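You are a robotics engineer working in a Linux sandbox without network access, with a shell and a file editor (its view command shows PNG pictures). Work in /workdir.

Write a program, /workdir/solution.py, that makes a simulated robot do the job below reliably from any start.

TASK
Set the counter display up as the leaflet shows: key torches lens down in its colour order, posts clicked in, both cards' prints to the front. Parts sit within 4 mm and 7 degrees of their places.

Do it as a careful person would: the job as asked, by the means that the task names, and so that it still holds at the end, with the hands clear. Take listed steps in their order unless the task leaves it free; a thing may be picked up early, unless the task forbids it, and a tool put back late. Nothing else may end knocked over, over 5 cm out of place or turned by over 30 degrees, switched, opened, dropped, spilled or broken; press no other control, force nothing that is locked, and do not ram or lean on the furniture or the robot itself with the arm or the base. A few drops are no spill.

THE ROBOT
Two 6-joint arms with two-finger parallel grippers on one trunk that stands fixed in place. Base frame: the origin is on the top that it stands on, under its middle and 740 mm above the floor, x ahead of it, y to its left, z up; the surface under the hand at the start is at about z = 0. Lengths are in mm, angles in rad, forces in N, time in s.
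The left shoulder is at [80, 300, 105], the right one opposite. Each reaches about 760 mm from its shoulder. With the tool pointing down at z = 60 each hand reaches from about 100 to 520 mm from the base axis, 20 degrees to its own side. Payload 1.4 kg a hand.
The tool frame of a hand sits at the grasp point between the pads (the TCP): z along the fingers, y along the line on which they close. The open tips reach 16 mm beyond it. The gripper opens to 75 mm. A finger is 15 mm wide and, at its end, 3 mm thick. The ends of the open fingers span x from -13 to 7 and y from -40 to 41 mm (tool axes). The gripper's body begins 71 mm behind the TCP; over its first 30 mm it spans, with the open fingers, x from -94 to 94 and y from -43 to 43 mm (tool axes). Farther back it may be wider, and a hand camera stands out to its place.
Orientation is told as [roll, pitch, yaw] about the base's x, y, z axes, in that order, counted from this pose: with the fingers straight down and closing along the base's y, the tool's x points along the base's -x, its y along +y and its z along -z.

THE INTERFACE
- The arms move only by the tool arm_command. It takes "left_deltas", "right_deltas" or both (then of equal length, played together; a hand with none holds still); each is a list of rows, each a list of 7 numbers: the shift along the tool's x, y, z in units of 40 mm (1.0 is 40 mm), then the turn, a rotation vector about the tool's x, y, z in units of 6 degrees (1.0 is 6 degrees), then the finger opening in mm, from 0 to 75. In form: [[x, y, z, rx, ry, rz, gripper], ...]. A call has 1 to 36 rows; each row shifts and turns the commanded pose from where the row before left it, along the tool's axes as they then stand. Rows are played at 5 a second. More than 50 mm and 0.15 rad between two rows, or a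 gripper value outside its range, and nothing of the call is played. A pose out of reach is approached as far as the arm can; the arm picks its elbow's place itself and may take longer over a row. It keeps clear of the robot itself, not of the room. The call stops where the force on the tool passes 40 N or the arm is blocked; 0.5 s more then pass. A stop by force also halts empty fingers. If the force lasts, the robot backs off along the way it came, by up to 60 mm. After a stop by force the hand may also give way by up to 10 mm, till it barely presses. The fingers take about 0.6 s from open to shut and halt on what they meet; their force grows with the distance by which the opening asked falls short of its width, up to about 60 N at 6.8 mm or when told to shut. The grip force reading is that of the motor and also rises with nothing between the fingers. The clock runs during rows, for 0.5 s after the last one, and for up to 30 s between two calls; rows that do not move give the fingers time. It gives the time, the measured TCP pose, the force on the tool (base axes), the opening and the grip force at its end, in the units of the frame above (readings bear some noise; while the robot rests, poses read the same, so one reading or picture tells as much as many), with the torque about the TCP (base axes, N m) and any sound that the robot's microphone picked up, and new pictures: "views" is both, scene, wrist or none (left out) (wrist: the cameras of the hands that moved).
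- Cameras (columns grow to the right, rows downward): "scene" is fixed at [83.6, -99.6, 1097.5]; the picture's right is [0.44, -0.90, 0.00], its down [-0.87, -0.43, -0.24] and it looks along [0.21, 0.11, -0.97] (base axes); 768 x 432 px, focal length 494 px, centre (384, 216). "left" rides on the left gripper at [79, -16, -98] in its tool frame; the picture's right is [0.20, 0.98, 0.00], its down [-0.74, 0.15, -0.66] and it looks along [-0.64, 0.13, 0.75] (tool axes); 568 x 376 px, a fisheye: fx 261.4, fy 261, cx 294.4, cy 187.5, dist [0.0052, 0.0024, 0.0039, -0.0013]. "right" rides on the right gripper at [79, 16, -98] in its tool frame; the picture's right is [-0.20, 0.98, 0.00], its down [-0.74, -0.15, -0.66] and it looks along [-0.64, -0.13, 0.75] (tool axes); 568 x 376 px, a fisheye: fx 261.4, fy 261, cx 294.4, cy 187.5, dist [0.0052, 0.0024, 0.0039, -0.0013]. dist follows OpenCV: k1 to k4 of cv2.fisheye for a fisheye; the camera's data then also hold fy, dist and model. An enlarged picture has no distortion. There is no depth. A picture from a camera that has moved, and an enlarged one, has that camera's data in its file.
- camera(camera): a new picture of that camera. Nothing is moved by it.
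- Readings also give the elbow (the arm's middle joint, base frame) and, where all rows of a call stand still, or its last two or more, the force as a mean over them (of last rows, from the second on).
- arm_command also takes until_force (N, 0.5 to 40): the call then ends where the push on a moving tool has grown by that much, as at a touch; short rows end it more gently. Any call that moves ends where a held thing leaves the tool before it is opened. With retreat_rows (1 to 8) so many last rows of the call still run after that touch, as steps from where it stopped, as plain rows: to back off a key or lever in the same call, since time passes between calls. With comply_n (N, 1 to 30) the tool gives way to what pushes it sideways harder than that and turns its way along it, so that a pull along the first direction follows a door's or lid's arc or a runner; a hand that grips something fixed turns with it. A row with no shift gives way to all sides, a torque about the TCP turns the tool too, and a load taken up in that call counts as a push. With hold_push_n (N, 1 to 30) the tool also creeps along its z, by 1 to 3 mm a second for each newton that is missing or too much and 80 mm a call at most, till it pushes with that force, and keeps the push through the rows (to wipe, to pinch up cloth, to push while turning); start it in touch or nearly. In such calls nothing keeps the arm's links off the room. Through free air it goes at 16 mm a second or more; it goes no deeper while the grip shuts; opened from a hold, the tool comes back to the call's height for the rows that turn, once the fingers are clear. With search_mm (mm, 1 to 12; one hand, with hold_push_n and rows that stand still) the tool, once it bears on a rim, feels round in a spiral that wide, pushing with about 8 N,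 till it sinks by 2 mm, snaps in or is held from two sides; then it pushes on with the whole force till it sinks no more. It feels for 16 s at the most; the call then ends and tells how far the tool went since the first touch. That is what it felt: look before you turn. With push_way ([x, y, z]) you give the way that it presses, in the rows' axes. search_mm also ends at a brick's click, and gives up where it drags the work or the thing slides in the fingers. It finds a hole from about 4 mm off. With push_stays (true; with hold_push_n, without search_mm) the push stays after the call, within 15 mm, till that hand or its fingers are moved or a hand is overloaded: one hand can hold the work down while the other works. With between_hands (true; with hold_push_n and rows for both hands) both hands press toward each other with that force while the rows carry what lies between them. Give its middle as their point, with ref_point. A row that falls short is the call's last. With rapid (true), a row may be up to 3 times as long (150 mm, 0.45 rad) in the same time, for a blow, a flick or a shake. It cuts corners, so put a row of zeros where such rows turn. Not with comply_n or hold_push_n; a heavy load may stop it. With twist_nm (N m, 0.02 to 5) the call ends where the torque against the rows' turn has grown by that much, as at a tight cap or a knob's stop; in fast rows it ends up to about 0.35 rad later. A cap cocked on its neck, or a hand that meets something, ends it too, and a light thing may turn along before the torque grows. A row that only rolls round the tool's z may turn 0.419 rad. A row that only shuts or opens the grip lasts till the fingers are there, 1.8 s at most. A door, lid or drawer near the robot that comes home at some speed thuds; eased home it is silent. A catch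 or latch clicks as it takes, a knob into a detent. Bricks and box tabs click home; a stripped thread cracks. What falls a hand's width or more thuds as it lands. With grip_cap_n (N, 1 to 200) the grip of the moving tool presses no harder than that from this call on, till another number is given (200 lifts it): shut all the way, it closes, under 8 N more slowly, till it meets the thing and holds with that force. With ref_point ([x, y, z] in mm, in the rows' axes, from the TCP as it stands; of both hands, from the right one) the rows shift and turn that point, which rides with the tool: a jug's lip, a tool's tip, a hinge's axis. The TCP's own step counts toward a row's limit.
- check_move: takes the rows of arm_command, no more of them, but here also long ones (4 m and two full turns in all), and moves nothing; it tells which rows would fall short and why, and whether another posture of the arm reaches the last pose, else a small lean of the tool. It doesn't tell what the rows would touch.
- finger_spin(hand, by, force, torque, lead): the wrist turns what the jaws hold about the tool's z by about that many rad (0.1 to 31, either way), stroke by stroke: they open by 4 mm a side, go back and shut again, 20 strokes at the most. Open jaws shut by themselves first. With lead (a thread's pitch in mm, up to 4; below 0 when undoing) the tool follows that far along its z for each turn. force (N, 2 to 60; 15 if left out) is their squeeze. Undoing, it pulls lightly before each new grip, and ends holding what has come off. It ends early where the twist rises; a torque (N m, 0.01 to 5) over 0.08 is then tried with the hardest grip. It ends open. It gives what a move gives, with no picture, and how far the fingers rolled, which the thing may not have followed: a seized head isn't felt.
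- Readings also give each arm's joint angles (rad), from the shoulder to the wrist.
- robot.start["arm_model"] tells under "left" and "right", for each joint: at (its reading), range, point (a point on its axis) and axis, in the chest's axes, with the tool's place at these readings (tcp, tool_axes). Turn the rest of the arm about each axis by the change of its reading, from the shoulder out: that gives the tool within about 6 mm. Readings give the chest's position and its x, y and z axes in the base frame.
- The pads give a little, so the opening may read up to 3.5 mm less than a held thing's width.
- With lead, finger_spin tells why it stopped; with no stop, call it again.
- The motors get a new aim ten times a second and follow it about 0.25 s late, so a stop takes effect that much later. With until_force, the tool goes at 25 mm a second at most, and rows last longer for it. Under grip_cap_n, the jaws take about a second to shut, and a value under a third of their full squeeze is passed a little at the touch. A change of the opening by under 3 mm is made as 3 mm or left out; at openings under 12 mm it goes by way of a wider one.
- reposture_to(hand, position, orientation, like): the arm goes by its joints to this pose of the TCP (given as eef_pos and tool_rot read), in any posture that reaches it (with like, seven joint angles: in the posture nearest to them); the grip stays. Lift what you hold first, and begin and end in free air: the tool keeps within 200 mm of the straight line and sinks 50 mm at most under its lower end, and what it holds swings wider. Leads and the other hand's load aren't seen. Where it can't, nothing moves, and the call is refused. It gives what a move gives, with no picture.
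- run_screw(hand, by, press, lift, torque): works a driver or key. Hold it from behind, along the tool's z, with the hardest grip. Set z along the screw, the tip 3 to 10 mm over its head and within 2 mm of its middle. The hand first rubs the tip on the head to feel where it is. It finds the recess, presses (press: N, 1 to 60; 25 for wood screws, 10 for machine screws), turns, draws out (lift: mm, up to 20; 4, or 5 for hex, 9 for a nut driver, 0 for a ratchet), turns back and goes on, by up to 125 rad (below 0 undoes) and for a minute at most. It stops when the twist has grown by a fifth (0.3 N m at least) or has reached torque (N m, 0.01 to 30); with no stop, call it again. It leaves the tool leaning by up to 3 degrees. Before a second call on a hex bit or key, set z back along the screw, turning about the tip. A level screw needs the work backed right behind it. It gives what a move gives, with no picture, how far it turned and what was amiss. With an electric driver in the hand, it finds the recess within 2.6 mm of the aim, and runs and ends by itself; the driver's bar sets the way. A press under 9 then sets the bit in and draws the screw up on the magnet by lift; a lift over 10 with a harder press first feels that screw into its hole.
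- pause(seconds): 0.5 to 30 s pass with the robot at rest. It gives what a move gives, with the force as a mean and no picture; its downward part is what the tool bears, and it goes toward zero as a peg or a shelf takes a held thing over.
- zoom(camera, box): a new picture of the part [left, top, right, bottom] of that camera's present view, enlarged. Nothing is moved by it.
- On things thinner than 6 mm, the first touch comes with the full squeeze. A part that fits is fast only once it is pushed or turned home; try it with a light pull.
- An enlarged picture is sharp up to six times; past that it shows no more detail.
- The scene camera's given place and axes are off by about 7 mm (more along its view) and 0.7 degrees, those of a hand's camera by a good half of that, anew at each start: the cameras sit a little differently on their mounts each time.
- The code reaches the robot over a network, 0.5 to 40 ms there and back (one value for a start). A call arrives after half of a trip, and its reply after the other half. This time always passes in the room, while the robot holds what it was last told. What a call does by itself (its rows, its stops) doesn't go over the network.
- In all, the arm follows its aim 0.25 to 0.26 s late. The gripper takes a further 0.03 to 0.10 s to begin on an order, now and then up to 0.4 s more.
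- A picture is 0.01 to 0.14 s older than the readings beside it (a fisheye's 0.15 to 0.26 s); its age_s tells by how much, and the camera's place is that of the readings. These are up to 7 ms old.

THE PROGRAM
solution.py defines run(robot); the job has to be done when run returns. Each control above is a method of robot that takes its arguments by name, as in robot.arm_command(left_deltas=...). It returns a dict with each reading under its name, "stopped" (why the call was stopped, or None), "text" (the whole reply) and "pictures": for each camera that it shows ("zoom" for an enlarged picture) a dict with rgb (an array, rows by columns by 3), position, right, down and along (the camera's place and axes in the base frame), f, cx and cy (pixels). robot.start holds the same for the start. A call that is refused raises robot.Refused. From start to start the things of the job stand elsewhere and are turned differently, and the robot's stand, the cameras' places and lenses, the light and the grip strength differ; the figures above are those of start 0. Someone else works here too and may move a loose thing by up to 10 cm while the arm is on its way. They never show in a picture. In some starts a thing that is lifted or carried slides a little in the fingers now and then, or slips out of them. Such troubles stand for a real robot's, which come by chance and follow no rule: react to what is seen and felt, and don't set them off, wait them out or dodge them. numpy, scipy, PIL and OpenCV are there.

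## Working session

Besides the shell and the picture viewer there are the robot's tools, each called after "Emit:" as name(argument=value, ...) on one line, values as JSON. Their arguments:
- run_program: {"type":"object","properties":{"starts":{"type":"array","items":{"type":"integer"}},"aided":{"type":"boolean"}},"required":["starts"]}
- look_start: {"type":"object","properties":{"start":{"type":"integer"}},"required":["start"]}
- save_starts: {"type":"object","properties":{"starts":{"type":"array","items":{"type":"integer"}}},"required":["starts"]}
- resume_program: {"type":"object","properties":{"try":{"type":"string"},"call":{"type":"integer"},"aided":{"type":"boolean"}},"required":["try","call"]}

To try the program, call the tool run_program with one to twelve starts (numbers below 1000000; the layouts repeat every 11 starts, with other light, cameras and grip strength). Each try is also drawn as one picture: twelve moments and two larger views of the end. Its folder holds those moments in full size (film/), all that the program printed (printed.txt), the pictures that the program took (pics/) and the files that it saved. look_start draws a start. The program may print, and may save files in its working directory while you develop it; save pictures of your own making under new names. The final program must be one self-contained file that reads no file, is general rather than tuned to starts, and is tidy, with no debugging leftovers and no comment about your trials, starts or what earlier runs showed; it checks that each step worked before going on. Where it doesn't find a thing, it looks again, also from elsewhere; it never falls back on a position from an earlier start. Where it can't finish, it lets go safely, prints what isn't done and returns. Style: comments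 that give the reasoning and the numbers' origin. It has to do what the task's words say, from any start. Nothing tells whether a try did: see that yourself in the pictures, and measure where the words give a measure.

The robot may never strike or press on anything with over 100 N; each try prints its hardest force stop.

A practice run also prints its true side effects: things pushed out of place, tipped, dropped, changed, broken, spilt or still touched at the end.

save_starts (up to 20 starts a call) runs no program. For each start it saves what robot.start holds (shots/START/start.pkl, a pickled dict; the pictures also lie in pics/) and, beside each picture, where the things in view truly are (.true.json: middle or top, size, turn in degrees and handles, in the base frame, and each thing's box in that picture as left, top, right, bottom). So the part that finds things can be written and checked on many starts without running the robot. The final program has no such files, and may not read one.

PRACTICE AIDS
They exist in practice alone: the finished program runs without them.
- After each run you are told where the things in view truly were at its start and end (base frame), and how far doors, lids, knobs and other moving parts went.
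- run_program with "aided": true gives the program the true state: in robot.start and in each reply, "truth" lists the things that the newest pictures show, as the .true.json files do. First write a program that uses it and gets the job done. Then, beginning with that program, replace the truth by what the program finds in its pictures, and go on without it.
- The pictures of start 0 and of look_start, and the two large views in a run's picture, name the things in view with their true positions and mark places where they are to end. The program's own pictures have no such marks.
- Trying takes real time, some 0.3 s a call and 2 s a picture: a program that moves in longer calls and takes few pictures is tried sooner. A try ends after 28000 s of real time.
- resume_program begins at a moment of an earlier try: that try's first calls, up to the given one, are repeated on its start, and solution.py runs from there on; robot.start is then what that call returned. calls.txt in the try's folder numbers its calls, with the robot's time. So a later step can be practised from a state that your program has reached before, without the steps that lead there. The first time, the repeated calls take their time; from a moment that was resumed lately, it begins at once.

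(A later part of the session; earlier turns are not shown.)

```bash
cd /workdir; head -60 runs/007_start0/log.txt | cut -c1-260
```

```text
 0.9 None pos [290.5, -295.5, 167.8] err [ 0.5  1.5 -2.2] [ 0.4   0.08 -0.33] F [-3.0, -0.8, -1.4] w 75.0 0.2
 2.5 None pos [269.5, -169.1, 169.9] err [-0.5  0.9 -0.1] [ 0.11 -0.18 -0.19] F [1.8, 0.5, 0.0] w 75.0 0.0
 5.0 None pos [357.4, -77.4, 80.3] err [-0.03 -2.41  0.02] [-0.16  0.03 -0.24] F [0.1, 0.5, 0.3] w 26.2 0.1
 6.4 None pos [358.1, -76.0, 41.9] err [ 1.   -1.32  1.6 ] [ 0.09 -0.24 -0.15] F [0.6, 1.8, 0.6] w 26.2 0.1
settle [[-1.0, 1.3, -1.6], [-1.0, 0.2, -1.1], [0.2, -1.1, 1.0], [0.3, -0.6, 0.8], [0.3, -0.5, 0.6], [0.7, -0.2, 1.1]]
contact expected at [356.98 -74.57  25.91]
 14.0 stopped in row 8 (right hand): the force on the tool changed by as much as was asked; the commanded pose now lies on the row's line, as far along as the tool got pos [356.3, -74.5, 27.7] err [-0.55 -0.04 17.38] [ 0.01  0.03 -0.07] F [-0.7, -1.7, 0.1] w 2
    >> stopped in row 8 (right hand): the force on the tool changed by as much as was asked; the commanded pose now lies on the row's line, as far along as the tool got
 15.1 None pos [356.5, -74.9, 27.6] err [ 0.2 -0.4 -0.1] [0. 0. 0.] F [0.8, 1.5, -0.2] w 26.2 0.1
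zoom rib [169, 26, 402, 260] 511.4 309.2 404.3
 15.9 None pos [355.7, -74.8, 28.1] err [-0.6 -0.3 -0.6] [-0.06  0.11  0.12] F [-0.7, -1.5, -2.0] w 26.2 0.1
 17.1 None pos [356.7, -75.1, 27.5] err [ 0.4 -0.6 -1.2] [-0.06  0.05  0.  ] F [0.2, -0.4, 0.8] w 8.1 60.3
zoom b0 [0, 0, 568, 376] 132.4 283.8 283.8
 19.2 None pos [355.8, -75.9, 61.0] err [ -0.5  -1.4 -12.7] [-0.98  0.97  0.05] F [0.8, -0.3, -4.9] w 8.1 60.0
zoom b1 [0, 0, 568, 376] 132.4 283.8 283.8
zoom s1 [355, 139, 511, 295] 1368.0 248.3 213.2
 24.3 None pos [328.1, -95.1, 63.8] err [ -0.25  -2.08 -10.46] [-1.19  0.64  0.14] F [0.4, 0.3, -4.2] w 8.1 59.7
zoom b2 [6, 0, 568, 376] 132.4 283.8 283.8
 25.6 None pos [327.6, -96.4, 31.6] err [-0.44 -3.62 -5.68] [-0.88  0.1   0.02] F [1.0, -0.5, -3.9] w 8.1 59.4
 26.9 stopped in row 4 (right hand): the force on the tool changed by as much as was asked; the commanded pose now lies on the row's line, as far along as the tool got pos [327.3, -95.9, 29.4] err [-0.52 -3.28 17.1 ] [-0.7   0.07  0.19] F [1.5, 0.1, 0.3] w 8.1
    >> stopped in row 4 (right hand): the force on the tool changed by as much as was asked; the commanded pose now lies on the row's line, as far along as the tool got
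 28.0 None pos [327.5, -95.3, 29.4] err [0.2 0.6 0. ] [ 0.21 -0.1  -0.06] F [-0.5, 0.4, 0.2] w 26.2 0.1
 29.6 None pos [329.7, -92.8, 118.7] err [ 0.97  0.54 -3.54] [ 0.2  -0.04  0.13] F [0.2, -0.3, -0.5] w 26.2 0.0
settle [[-0.7, -1.0, 1.0], [1.0, -1.0, 1.0], [0.5, -0.2, 1.0], [-1.5, -1.1, -3.8], [0.3, 0.3, -0.5], [-0.1, 0.3, 0.5], [-0.6, 0.5, 0.5], [-0.0, -0.1, 0.3]]
settle [[-1.7, -0.9, -0.5], [0.3, -0.1, 0.3], [-0.2, -0.3, -0.6], [-0.3, 0.0, 0.1]]
settle [[-1.8, -0.6, 2.6], [0.6, -0.4, -0.4], [0.5, -0.1, -0.7], [-1.0, -1.0, -2.3], [0.5, 0.2, 0.3], [0.4, 0.3, 0.3], [-0.8, 0.1, 0.8], [-0.5, 0.3, 0.9]]
settle [[1.1, -1.8, 2.4], [-0.4, -1.1, -0.1], [-0.3, 0.3, -2.0], [-0.2, 0.3, -1.1], [-0.2, -0.2, -1.0], [-0.0, 0.2, -0.8], [0.2, 0.9, 0.3], [0.2, 0.4, 1.6]]
settle [[0.6, -0.0, -0.0], [-0.7, -0.8, -0.5], [0.2, -0.3, -0.4], [-0.1, -0.1, 0.1]]
settle [[-2.4, -2.3, 1.2], [-0.4, -0.8, 1.3], [1.1, 0.4, 0.7], [0.0, -0.5, -1.6], [0.1, -0.5, -1.5], [0.9, 0.1, -0.5], [0.9, 0.1, -0.5], [-0.5, 0.3, 0.2]]
settle [[-1.2, 0.7, -0.8], [-1.4, -0.6, 0.1], [-0.4, -0.3, 0.5], [-0.2, -0.2, 0.4], [1.4, -0.8, 1.1], [1.0, -0.2, 0.1], [1.0, -0.2, 0.1], [-0.3, -0.6, 0.2]]
settle [[-0.9, -0.5, 2.0], [0.5, -0.6, 1.7], [-0.4, -0.8, -0.1], [-0.4, -0.8, -0.1], [0.0, -0.1, -0.5], [0.0, -0.0, -0.5], [0.1, -0.3, -2.0], [-0.1, -0.3, -2.0]]
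 94.7 None pos [307.7, -78.5, 103.4] err [ 1.55  0.76 -0.99] [ 0.31 -0.21  0.02] F [1.0, 0.6, 0.9] w 26.2 0.2
 96.2 None pos [307.6, -78.5, 103.3] err [ 1.45  0.76 -1.09] [ 0.31 -0.21  0.02] F [0.8, 1.2, 1.3] w 26.2 0.0
 97.8 None pos [307.6, -78.5, 103.3] err [ 1.45  0.76 -1.09] [ 0.31 -0.21  0.02] F [1.6, -0.3, 0.4] w 26.2 0.0
 100.0 None pos [326.9, -69.0, 129.4] err [-0.74  0.65  0.53] [ 0.71 -0.76 -0.4 ] F [-1.6, -0.3, -0.4] w 26.2 0.1
 101.5 None pos [326.9, -69.0, 129.4] err [-0.74  0.65  0.53] [ 0.71 -0.76 -0.4 ] F [-0.8, 0.5, -0.6] w 26.2 0.1
 103.0 None pos [327.0, -69.0, 129.5] err [-0.64  0.65  0.63] [ 0.71 -0.76 -0.4 ] F [-0.6, -0.5, 0.0] w 26.2 0.0
 105.5 None pos [333.7, -102.7, 105.4] err [ 0.67  1.49 -2.52] [ 0.15  0.16 -0.27] F [-0.1, 0.5, -0.4] w 26.2 0.0
 107.0 None pos [333.7, -102.7, 105.4] err [ 0.67  1.49 -2.52] [ 0.15  0.16 -0.27] F [1.4, 0.8, 0.7] w 26.2 0.1
 108.6 None pos [333.7, -102.7, 105.4] err [ 0.67  1.49 -2.52] [ 0.15  0.16 -0.27] F [0.2, 0.3, 0.2] w 26.2 0.1
 111.0 None pos [321.3, -68.1, 87.7] err [-0.35  1.1   1.55] [ 0.57 -0.49 -0.67] F [0.4, -0.2, -1.0] w 26.2 0.0
 112.5 None pos [321.3, -68.1, 87.7] err [-0.35  1.1   1.55] [ 0.57 -0.49 -0.67] F [0.4, 0.3, -0.3] w 26.2 0.0
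 114.1 None pos [321.3, -68.1, 87.7] err [-0.35  1.1   1.55] [ 0.57 -0.49 -0.67] F [0.4, -0.1, -0.2] w 26.2 0.0
 115.8 None pos [301.4, 147.9, 147.2] err [ 1.4 -2.1 -2.8] [-0.32 -0.07 -0.37] F [-1.5, 1.8, -1.6] w 75.0 0.0
 118.3 None pos [251.6, -196.7, 169.9] err [ 1.6  3.3 -0.1] [ 0.94 -0.07 -0.1 ] F [1.5, 1.6, 0.0] w 26.2 0.0
 119.8 None pos [251.6, -298.6, 167.3] err [ 1.6  1.4 -2.7] [ 0.29 -0.32  0.02] F [-2.4, 0.8, -2.1] w 26.2 0.1
 125.5 None pos [189.6, 60.7, 75.0] err [ 0.89  1.06 -0.11] [0.24 0.13 0.37] F [1.6, 0.0, 0.4] w 75.0 0.1
zoom t00 [253, 27, 411, 185] 753.3 144.2 575.3
 128.1 None pos [197.2, 41.0, 65.2] err [-0.37  0.43  1.17] [ 0.2  -0.29 -0.07] F [-0.3, 0.3, 0.4] w 75.0 0.0
zoom t01 [171, 0, 355, 185] 598.0 386.5 573.7
 130.5 None pos [192.6, 70.1, 59.6] err [-0.02 -0.33  0.23] [-0.4  -0.09 -0.1 ] F [-0.9, -0.5, -0.5] w 75.0 0.1
zoom t02 [259, 43, 421, 206] 752.8 118.1 509.7
 132.9 None pos [181.0, -9.4, 54.3] err [-1.2   2.18 -0.47] [-0.21  0.18 -0.03] F [-0.4, 1.6, -0.6] w 75.0 0.0
zoom t03 [134, 0, 333, 190] 533.7 471.5 556.9
 134.9 None pos [201.4, 5.6, 55.2] err [-1.53  1.22 -0.56] [ 0.14  0.26 -0.31] F [0.1, 0.5, -0.2] w 75.0 0.1
zoom t04 [159, 18, 344, 202] 624.9 425.0 529.7
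 137.1 None pos [146.8, 37.8, 43.6] err [ 25.76  -7.76 -16.83] [ 0.97 17.59 12.15] F [1.3, -1.8, 0.9] w 75.0 0.0
    >> left hand out of reach, approached as far as the arm can: row 8 (row 8: the arm would meet the robot's body; short by 5.0 mm and 0.07 rad)
zoom t05 [240, 14, 425, 200] 616.9 159.3 535.6
 141.7 None pos [197.4, 46.8, 36.5] err [ -3.71   1.69 -22.86] [-1.29 23.91 11.74] F [-4.9, -0.4, 4.5] w 74.6 0.1
```

```bash
cd /workdir; ls; ls dev src runs; wc -l dev/*.py src/*.py
```

```text
dev
pics
runs
shots
solution.py
src
start0
dev:
__pycache__
err0.pkl
ex.py
id1.py
id2.py
id3.py
id4.py
id5.py
id6.py
id7.py
k0.py
kin.py
m0.png
m1.png
montage.py
par.py
rect.py
tile.py
torch.pkl
v.png
v1.png

runs:
002_start1
003_start3
004_start0
005_start0
006_start0
007_start0

src:
a_geom.py
c_fit.py
   83 dev/ex.py
   19 dev/id1.py
   36 dev/id2.py
   19 dev/id3.py
   29 dev/id4.py
   21 dev/id5.py
   25 dev/id6.py
   18 dev/id7.py
   20 dev/k0.py
   31 dev/kin.py
   15 dev/montage.py
  149 dev/par.py
   19 dev/rect.py
   14 dev/tile.py
  119 src/a_geom.py
  262 src/c_fit.py
  879 total
```

```bash
cd /workdir; cat src/a_geom.py src/c_fit.py
```

```text
import itertools

import cv2
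import numpy as np
from scipy import ndimage
from scipy.spatial import ConvexHull
from scipy.spatial.transform import Rotation

# ----------------------------------------------------------------------------
# Poses: 4 x 4 matrices, mm and rad
# ----------------------------------------------------------------------------
DEG = np.pi / 180
UP = np.array([0.0, 0.0, 1.0])
inv = np.linalg.inv
norm = np.linalg.norm


def shift(x=0.0, y=0.0, z=0.0):
    T = np.eye(4)
    T[:3, 3] = x, y, z
    return T


def turn(x=0.0, y=0.0, z=0.0):
    """Rotation by the vector (x, y, z), by Rodrigues' formula."""
    T = np.eye(4)
    T[:3, :3] = cv2.Rodrigues(np.array([x, y, z], float))[0]
    return T


def on_table(x, y, yaw, z=0.0):
    return shift(x, y, z) @ turn(z=yaw)


def from_vector(d):
    return shift(*d[:3]) @ turn(*d[3:])


def to_vector(T):
    return np.r_[T[:3, 3], Rotation.from_matrix(T[:3, :3]).as_rotvec()]


def between(A, B, t):
    """The pose a part t of the way from A to B, on a straight line."""
    return A @ from_vector(t * to_vector(inv(A) @ B))


def apply(T, points):
    return np.asarray(points, float) @ T[:3, :3].T + T[:3, 3]


def unit(v):
    return v / np.maximum(norm(v, axis=-1, keepdims=True), 1e-12)


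def wrap(a):
    return (a + np.pi) % (2 * np.pi) - np.pi


def yaw_of(T):
    return np.arctan2(T[1, 0] - T[0, 1], T[0, 0] + T[1, 1])


def lean_of(T):
    return np.arccos(np.clip(T[2, 2], -1, 1))


def apart(A, B):
    """Distance and angle between two poses."""
    d = to_vector(inv(A) @ B)
    return norm(d[:3]), norm(d[3:])


class Piece:
    """A convex solid of one colour: its planes, and its edges with their two faces."""

    def __init__(self, corners, colour):
        self.corners = np.array(corners, float)
        self.colour = np.log(np.array(colour, float))
        hull = ConvexHull(self.corners)
        eq = hull.equations
        self.planes = eq[np.unique(eq.round(4) + 0.0, axis=0, return_index=True)[1]]
        edges = [(np.delete(hull.simplices[a], k), eq[[a, b]])
                 for a in range(len(eq)) for k, b in enumerate(hull.neighbors[a])
                 if a < b and eq[a, :3] @ eq[b, :3] < 0.99999]
        self.edges = np.array([e[0] for e in edges])
        self.faces = np.array([e[1] for e in edges])


class Shape:
    """A union of convex pieces."""

    def __init__(self, pieces):
        self.pieces = pieces
        self.corners = np.vstack([p.corners for p in pieces])
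        first = np.cumsum([0] + [len(p.corners) for p in pieces])
        self.first = first[:-1]
        self.edges = np.vstack([p.edges + k for p, k in zip(pieces, first)])
        self.faces = np.vstack([p.faces for p in pieces])
        self.low, self.high = self.corners.min(0), self.corners.max(0)
        self.box = np.array(list(itertools.product(*zip(self.low, self.high))))


class Frame:
    """A pose that rides on a parent's; with a shape it is a thing."""

    def __init__(self, local, parent=None, shape=None, name=""):
        self.local, self.parent, self.shape, self.name = local, parent, shape, name

    @property
    def pose(self):
        return self.local if self.parent is None else self.parent.pose @ self.local

    def put(self, pose, parent=None):
        self.parent = parent
        self.local = pose if parent is None else inv(parent.pose) @ pose

    def rides_on(self, other):
        return self is other or (self.parent is not None and self.parent.rides_on(other))
# ----------------------------------------------------------------------------
# Fitting shapes to the edges in pictures
# ----------------------------------------------------------------------------
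class View:
    """A picture without distortion, and the frame of its camera (z along the view)."""

    def __init__(self, picture, camera):
        self.rgb, self.camera, self.f = picture["rgb"], camera, picture["f"]
        # The centre is told from the picture's corner, pixels are counted from their middle.
        self.centre = np.array([picture["cx"], picture["cy"]]) - 0.5
        self.size = np.array(self.rgb.shape[1::-1])
        # In logarithms an edge on the dark base counts as much as one on a white step.
        self.log = np.log(cv2.GaussianBlur(self.rgb.astype(np.float32), (0, 0), 0.7) + 12)

    def pixels(self, points):
        c = apply(inv(self.camera.pose), points)
        return c[..., :2] / np.maximum(c[..., 2:], 1.0) * self.f + self.centre

    def rays(self, pixels):
        xy = (np.asarray(pixels, float) - self.centre) / self.f
        return np.concatenate([xy, np.ones_like(xy[..., :1])], -1) @ self.camera.pose[:3, :3].T

    def on_level(self, pixels, z):
        eye, rays = self.camera.pose[:3, 3], self.rays(pixels)
        return eye + rays * (z - eye[2]) / np.minimum(rays[..., 2:], -1e-6)

    def holds(self, pixels, margin=0):
        return ((pixels >= margin) & (pixels <= self.size - 1 - margin)).all(-1)

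    def sample(self, image, pixels):
        p = pixels.astype(np.float32)
        return cv2.remap(image, p[..., 0], p[..., 1], cv2.INTER_LINEAR, borderMode=cv2.BORDER_REPLICATE)


def cast(view, pixels, things):
    """What the model shows at these pixels: depth, thing (-1: the table), normal, log colour."""
    eye, rays = view.camera.pose[:3, 3], view.rays(pixels)
    depth = np.minimum(-eye[2] / np.minimum(rays[:, 2], -1e-6), 1e4) + 3
    owner = np.full(len(rays), -1)
    normal = np.tile(UP, (len(rays), 1))
    colour = np.tile(np.log(TABLE), (len(rays), 1))
    for i, thing in enumerate(things):
        T, shape = thing.pose, thing.shape
        uv = view.pixels(apply(T, shape.corners))
        low, high = np.minimum.reduceat(uv, shape.first), np.maximum.reduceat(uv, shape.first)
        near = np.flatnonzero(((pixels >= low.min(0)) & (pixels <= high.max(0))).all(1))
        if not len(near):
            continue
        origin, local, at = apply(inv(T), eye), rays[near] @ T[:3, :3], pixels[near]
        for piece, lo, hi in zip(shape.pieces, low, high):
            k = np.flatnonzero((at[:, 0] >= lo[0]) & (at[:, 0] <= hi[0]) & (at[:, 1] >= lo[1]) & (at[:, 1] <= hi[1]))
            if not len(k):
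                continue
            slope = local[k] @ piece.planes[:, :3].T
            slope[slope == 0] = 1e-12
            t = -(piece.planes[:, :3] @ origin + piece.planes[:, 3]) / slope
            enters = np.where(slope < 0, t, -np.inf)
            first, k = enters.max(1), near[k]
            hit = (first < np.where(slope > 0, t, np.inf).min(1)) & (first > 0) & (first < depth[k])
            k = k[hit]
            depth[k], owner[k], colour[k] = first[hit], i, piece.colour
            normal[k] = piece.planes[enters[hit].argmax(1), :3] @ T[:3, :3].T
    return depth, owner, normal, colour


class Marks:
    """Points on the edges of a thing that a view should show, with the contrast expected across each."""

    def __init__(self, view, thing, scene, outline=False, count=350):
        self.view, self.thing = view, thing
        shape, T = thing.shape, thing.pose
        facing = shape.faces[..., :3] @ apply(inv(T), view.camera.pose[:3, 3]) + shape.faces[..., 3] > 0
        sharp = (shape.faces[:, 0, :3] * shape.faces[:, 1, :3]).sum(1) < np.cos(24 * DEG)
        edges = shape.edges[(facing[:, 0] != facing[:, 1]) | (facing[:, 0] & sharp)]
        ends = view.pixels(apply(T, shape.corners))[edges]
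        length = np.minimum(norm(ends[:, 1] - ends[:, 0], axis=1), 2000)
        along = np.cumsum(length)
        at = np.arange(1.0, along[-1], max(2.5, along[-1] / (12 * count)))
        k = np.searchsorted(along, at)
        edges, t = edges[k], ((along[k] - at) / length[k])[:, None]
        across = unit(ends[k, 1] - ends[k, 0])[:, ::-1] * [1, -1]
        points = shape.corners[edges[:, 0]] * t + shape.corners[edges[:, 1]] * (1 - t)
        depth = apply(inv(view.camera.pose) @ T, points)[:, 2]
        uv = view.pixels(apply(T, points))
        k = np.flatnonzero(view.holds(uv, 4) & (depth > 20))
        k = k[::max(1, len(k) // (3 * count))]
        # An edge shows where the two rays beside it meet different surfaces and nothing lies before it.
        scene = [thing] + [other for other in scene if other is not thing]
        (d0, o0, n0, c0), (d1, o1, n1, c1) = (cast(view, uv[k] + s * across[k], scene) for s in (-0.4, 0.4))
        slack = 0.4 + 3 * depth[k] / view.f
        shows = (np.minimum(d0, d1) > depth[k] - slack) & ((o0 == 0) | (o1 == 0))
        border = norm(c1 - c0, axis=1) > 0.05
        shows &= border if outline else border | ((n0 * n1).sum(1) < np.cos(24 * DEG))
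        # Light comes from above: an upright face is about two thirds as bright as a level one.
        contrast = c1 - c0 + 0.4 * (n1[:, 2:] - n0[:, 2:])
        keep = np.flatnonzero(shows)
        keep = keep[::max(1, round(len(keep) / count))]
        self.contrast, self.border = contrast[keep], border[keep]
        k = k[keep]
        self.points, self.across, self.depth = points[k], across[k], depth[k]
        self.edges, self.t = edges[k], t[k]

    def search(self, reach):
        """Finds the picture's edge for each point, within reach (mm) across the model's edge."""
        view = self.view
        uv = view.pixels(apply(self.thing.pose, self.points))
        self.scale = self.depth / view.f
        self.reach = np.clip(reach / self.scale, 2.0, 90)[:, None]
        self.target, self.weight = uv, np.zeros(len(uv))
        if not len(uv):
            return
        steps = np.arange(-np.ceil(self.reach.max()) - 2, np.ceil(self.reach.max()) + 2.1, 0.5)
        line = uv[:, None] + steps[:, None] * self.across[:, None]
        side = self.across[:, None, ::-1] * [1, -1]
        profile = sum(view.sample(view.log, line + s * side) for s in (-1.5, 0, 1.5)) / 3
        rise, steps = profile[:, 4:] - profile[:, :-4], steps[2:-2]
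        expected = norm(self.contrast, axis=1, keepdims=True)
        signed = (rise * unit(self.contrast)[:, None]).sum(2)
        strength = np.where(expected > 0.45, signed, norm(rise, axis=2))
        # Contrast beyond what is expected earns nothing, so a foreign edge nearby does not win by it.
        score = np.minimum(strength, 0.5 * np.maximum(expected, 0.4)) * np.exp(-(steps / self.reach) ** 2)
        peak = (strength >= np.roll(strength, 1, 1)) & (strength > np.roll(strength, -1, 1))
        score *= peak & (np.abs(steps) <= self.reach) & view.holds(line[:, 2:-2], 1)
        best, i = np.clip(score.argmax(1), 1, len(steps) - 2), np.arange(len(uv))
        a, b, c = strength[i, best - 1], strength[i, best], strength[i, best + 1]
        offset = steps[best] + np.clip(0.25 * (c - a) / np.maximum(2 * b - a - c, 1e-6), -0.3, 0.3)
        self.target = uv + offset[:, None] * self.across
        self.weight = (score[i, best] > 0) * np.clip((b - 0.04 - 0.08 * expected[:, 0]) / 0.08, 0, 1)

    def misses(self):
        """Pixels from each point to its edge, and their change with a twist of the thing (room's axes)."""
        view, C = self.view, self.view.camera.pose
        X = apply(self.thing.pose, self.points)
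        c = apply(inv(C), X)
        xy = c[:, :2] / c[:, 2:]
        miss = ((xy * view.f + view.centre - self.target) * self.across).sum(1)
        g = (np.c_[self.across, -(self.across * xy).sum(1)] * view.f / c[:, 2:]) @ C[:3, :3].T
        return miss, np.c_[g, np.cross(X, g)]

    def agreement(self, tolerance=0.4):
        """For each point: does it lie on an edge of the picture?"""
        if not len(self.points):
            return np.zeros(0, bool)
        return (self.weight > 0.3) & (np.abs(self.misses()[0]) < 0.8 + tolerance / self.scale)


def twist_map(T):
    """Takes a small step in a frame's own axes to a twist in the room's."""
    R, p = T[:3, :3], T[:3, 3]
    return np.block([[R, np.cross(p, R.T).T], [np.zeros((3, 3)), R]])


def spread(xy, z, lean, yaw):
    """How far a frame may be off in its own axes (mm, degrees); 0 holds it fast."""
    return np.array([xy, xy, z, lean * DEG, lean * DEG, yaw * DEG])


def fit(sights, free, scene, reaches=(6, 3, 1.5, 0.8), count=350, start=None):
    """Moves the free frames ({frame: spread}) till the (view, thing) pairs in sights match the pictures.

    Wide searches use only edges between different colours, which cannot be mistaken for a rib beside them.
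    Returns the marks of the last round; each free frame is left with the covariance of its pose."""
    frames = list(free)
    start = start or [f.local.copy() for f in frames]
    prior = np.concatenate([1 / np.maximum(free[f], 1e-7) ** 2 for f in frames])
    for reach in reaches:
        marks = [Marks(view, thing, scene, reach > 1.6, count) for view, thing in sights]
        for _ in range(2):
            for m in marks:
                m.search(reach)
            for width in (0.6, 0.3, 0.2):
                H = np.diag(prior)
                g = prior * np.concatenate([to_vector(inv(s) @ f.local) for s, f in zip(start, frames)])
                for m in marks:
                    if not len(m.points):
                        continue
                    miss, J = m.misses()
                    J = np.hstack([J @ twist_map(f.pose) * (m.thing.rides_on(f) - m.view.camera.rides_on(f))
                                   for f in frames])
                    # Neighbouring points err alike, so each counts as if it were good to 1 px and 0.4 mm only.
                    w = m.weight / (1 + (miss / (0.4 + width * reach / m.scale)) ** 2) ** 2
                    w /= 1 + (0.4 / m.scale) ** 2
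                    H += J.T @ (J * w[:, None])
                    g += J.T @ (w * miss)
                for f, step in zip(frames, np.linalg.solve(H, -g).reshape(-1, 6)):
                    f.local = f.local @ from_vector(step)
    covariance = inv(H)
    for i, f in enumerate(frames):
        f.covariance = covariance[6 * i:6 * i + 6, 6 * i:6 * i + 6]
    return marks


def match(marks, thing=None, tolerance=0.4):
    """The share of a thing's points that lie on edges; 0 where too little of it shows."""
    hits = np.concatenate([np.zeros(0, bool)] + [m.agreement(tolerance) for m in marks if thing in (None, m.thing)])
    return hits.mean() if len(hits) >= 15 else 0.0


def seek(sights, free, scene, tries=4, finest=2.0):
    """Like fit, from far off: tries a grid of poses over the spreads and fits the best few of them."""
    frames = list(free)
    start = [f.local.copy() for f in frames]
    sigma = np.concatenate([free[f] for f in frames])
    marks = [m for m in (Marks(view, thing, scene, True, 120) for view, thing in sights) if len(m.points)]
    if not marks:
        return []

    def place(step):
        for f, s, d in zip(frames, start, (step * sigma).reshape(-1, 6)):
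            f.local = s @ from_vector(d)

    def pixels(step):
        place(step)
        return np.vstack([m.view.pixels(apply(m.thing.pose, m.points)) for m in marks])

    # Only a few mixtures of the unknowns move the picture much; the grid runs along those.
    scale = np.concatenate([m.depth / m.view.f for m in marks])
    J = np.stack([pixels(0.01 * e) - pixels(-0.01 * e) for e in np.eye(len(sigma))], -1) / 0.02
    uv = pixels(0 * sigma)
    _, size, modes = np.linalg.svd((J * scale[:, None, None]).reshape(-1, len(sigma)), full_matrices=False)
    size /= np.sqrt(len(uv))
    pitch = finest
    while np.prod(2 * np.floor(2.6 * size / pitch) + 1) > 20000:
        pitch *= 1.1
    counts = np.floor(2.6 * size / pitch)
    grid = np.array(list(itertools.product(*[np.arange(-n, n + 1) * pitch / max(s, 1e-9)
                                             for n, s in zip(counts, size)])))
    grid = grid[norm(grid, axis=1) < 3] @ modes
    score, first = -0.004 * (grid ** 2).sum(1), 0
    for m in marks:
        k = slice(first, first + len(m.points))
        first = k.stop
        blur = max(0.6 * pitch / np.median(scale[k]), 1.0)
        less = max(1.0, blur / 1.5)
        small = cv2.resize(m.view.log, None, fx=1 / less, fy=1 / less, interpolation=cv2.INTER_AREA)
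        small = cv2.GaussianBlur(small, (0, 0), blur / less)
        slope = np.concatenate(np.gradient(small, axis=(1, 0)), 2) * blur / less * np.sqrt(2 * np.pi)
        slope = np.pad(slope, ((1, 1), (1, 1), (0, 0)))
        want = m.contrast / np.maximum(0.6 * (m.contrast ** 2).sum(1, keepdims=True), 0.05)
        want = (m.across[:, :, None] * want[:, None]).reshape(-1, 6).astype(np.float32)
        for part in np.array_split(np.arange(len(grid)), 1 + len(grid) // 2000):
            at = ((uv[k] + np.tensordot(grid[part], J[k], (1, 2)) + 0.5) / less + 1).astype(int)
            seen = slope[at[..., 1].clip(0, len(slope) - 1), at[..., 0].clip(0, slope.shape[1] - 1)]
            score[part] += np.einsum("gpc,pc->gp", seen, want).clip(-0.3, 1).sum(1) / len(uv)
    best = (-np.inf, [], start)
    reaches = tuple(r for r in (2 * pitch, pitch) if r > 2.5) + (2.5, 1.5, 0.8)
    for _ in range(tries):
        if not np.isfinite(score.max()):
            break
        step = grid[score.argmax()]
        score[norm((grid - step) @ modes.T * size, axis=1) < 2.1 * pitch] = -np.inf
        place(step)
        result = fit(sights, free, scene, reaches, 200, start)
        moved = np.concatenate([to_vector(inv(s) @ f.local) for s, f in zip(start, frames)])
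        worth = match(result) - 0.003 * ((moved / np.maximum(sigma, 1e-3)) ** 2).sum()
        if worth > best[0]:
            best = (worth, result, [f.local for f in frames])
        if worth > 0.85:
            break
    for f, local in zip(frames, best[2]):
        f.local = local
    return fit(sights, free, scene, (1.2, 0.7), start=start)
```

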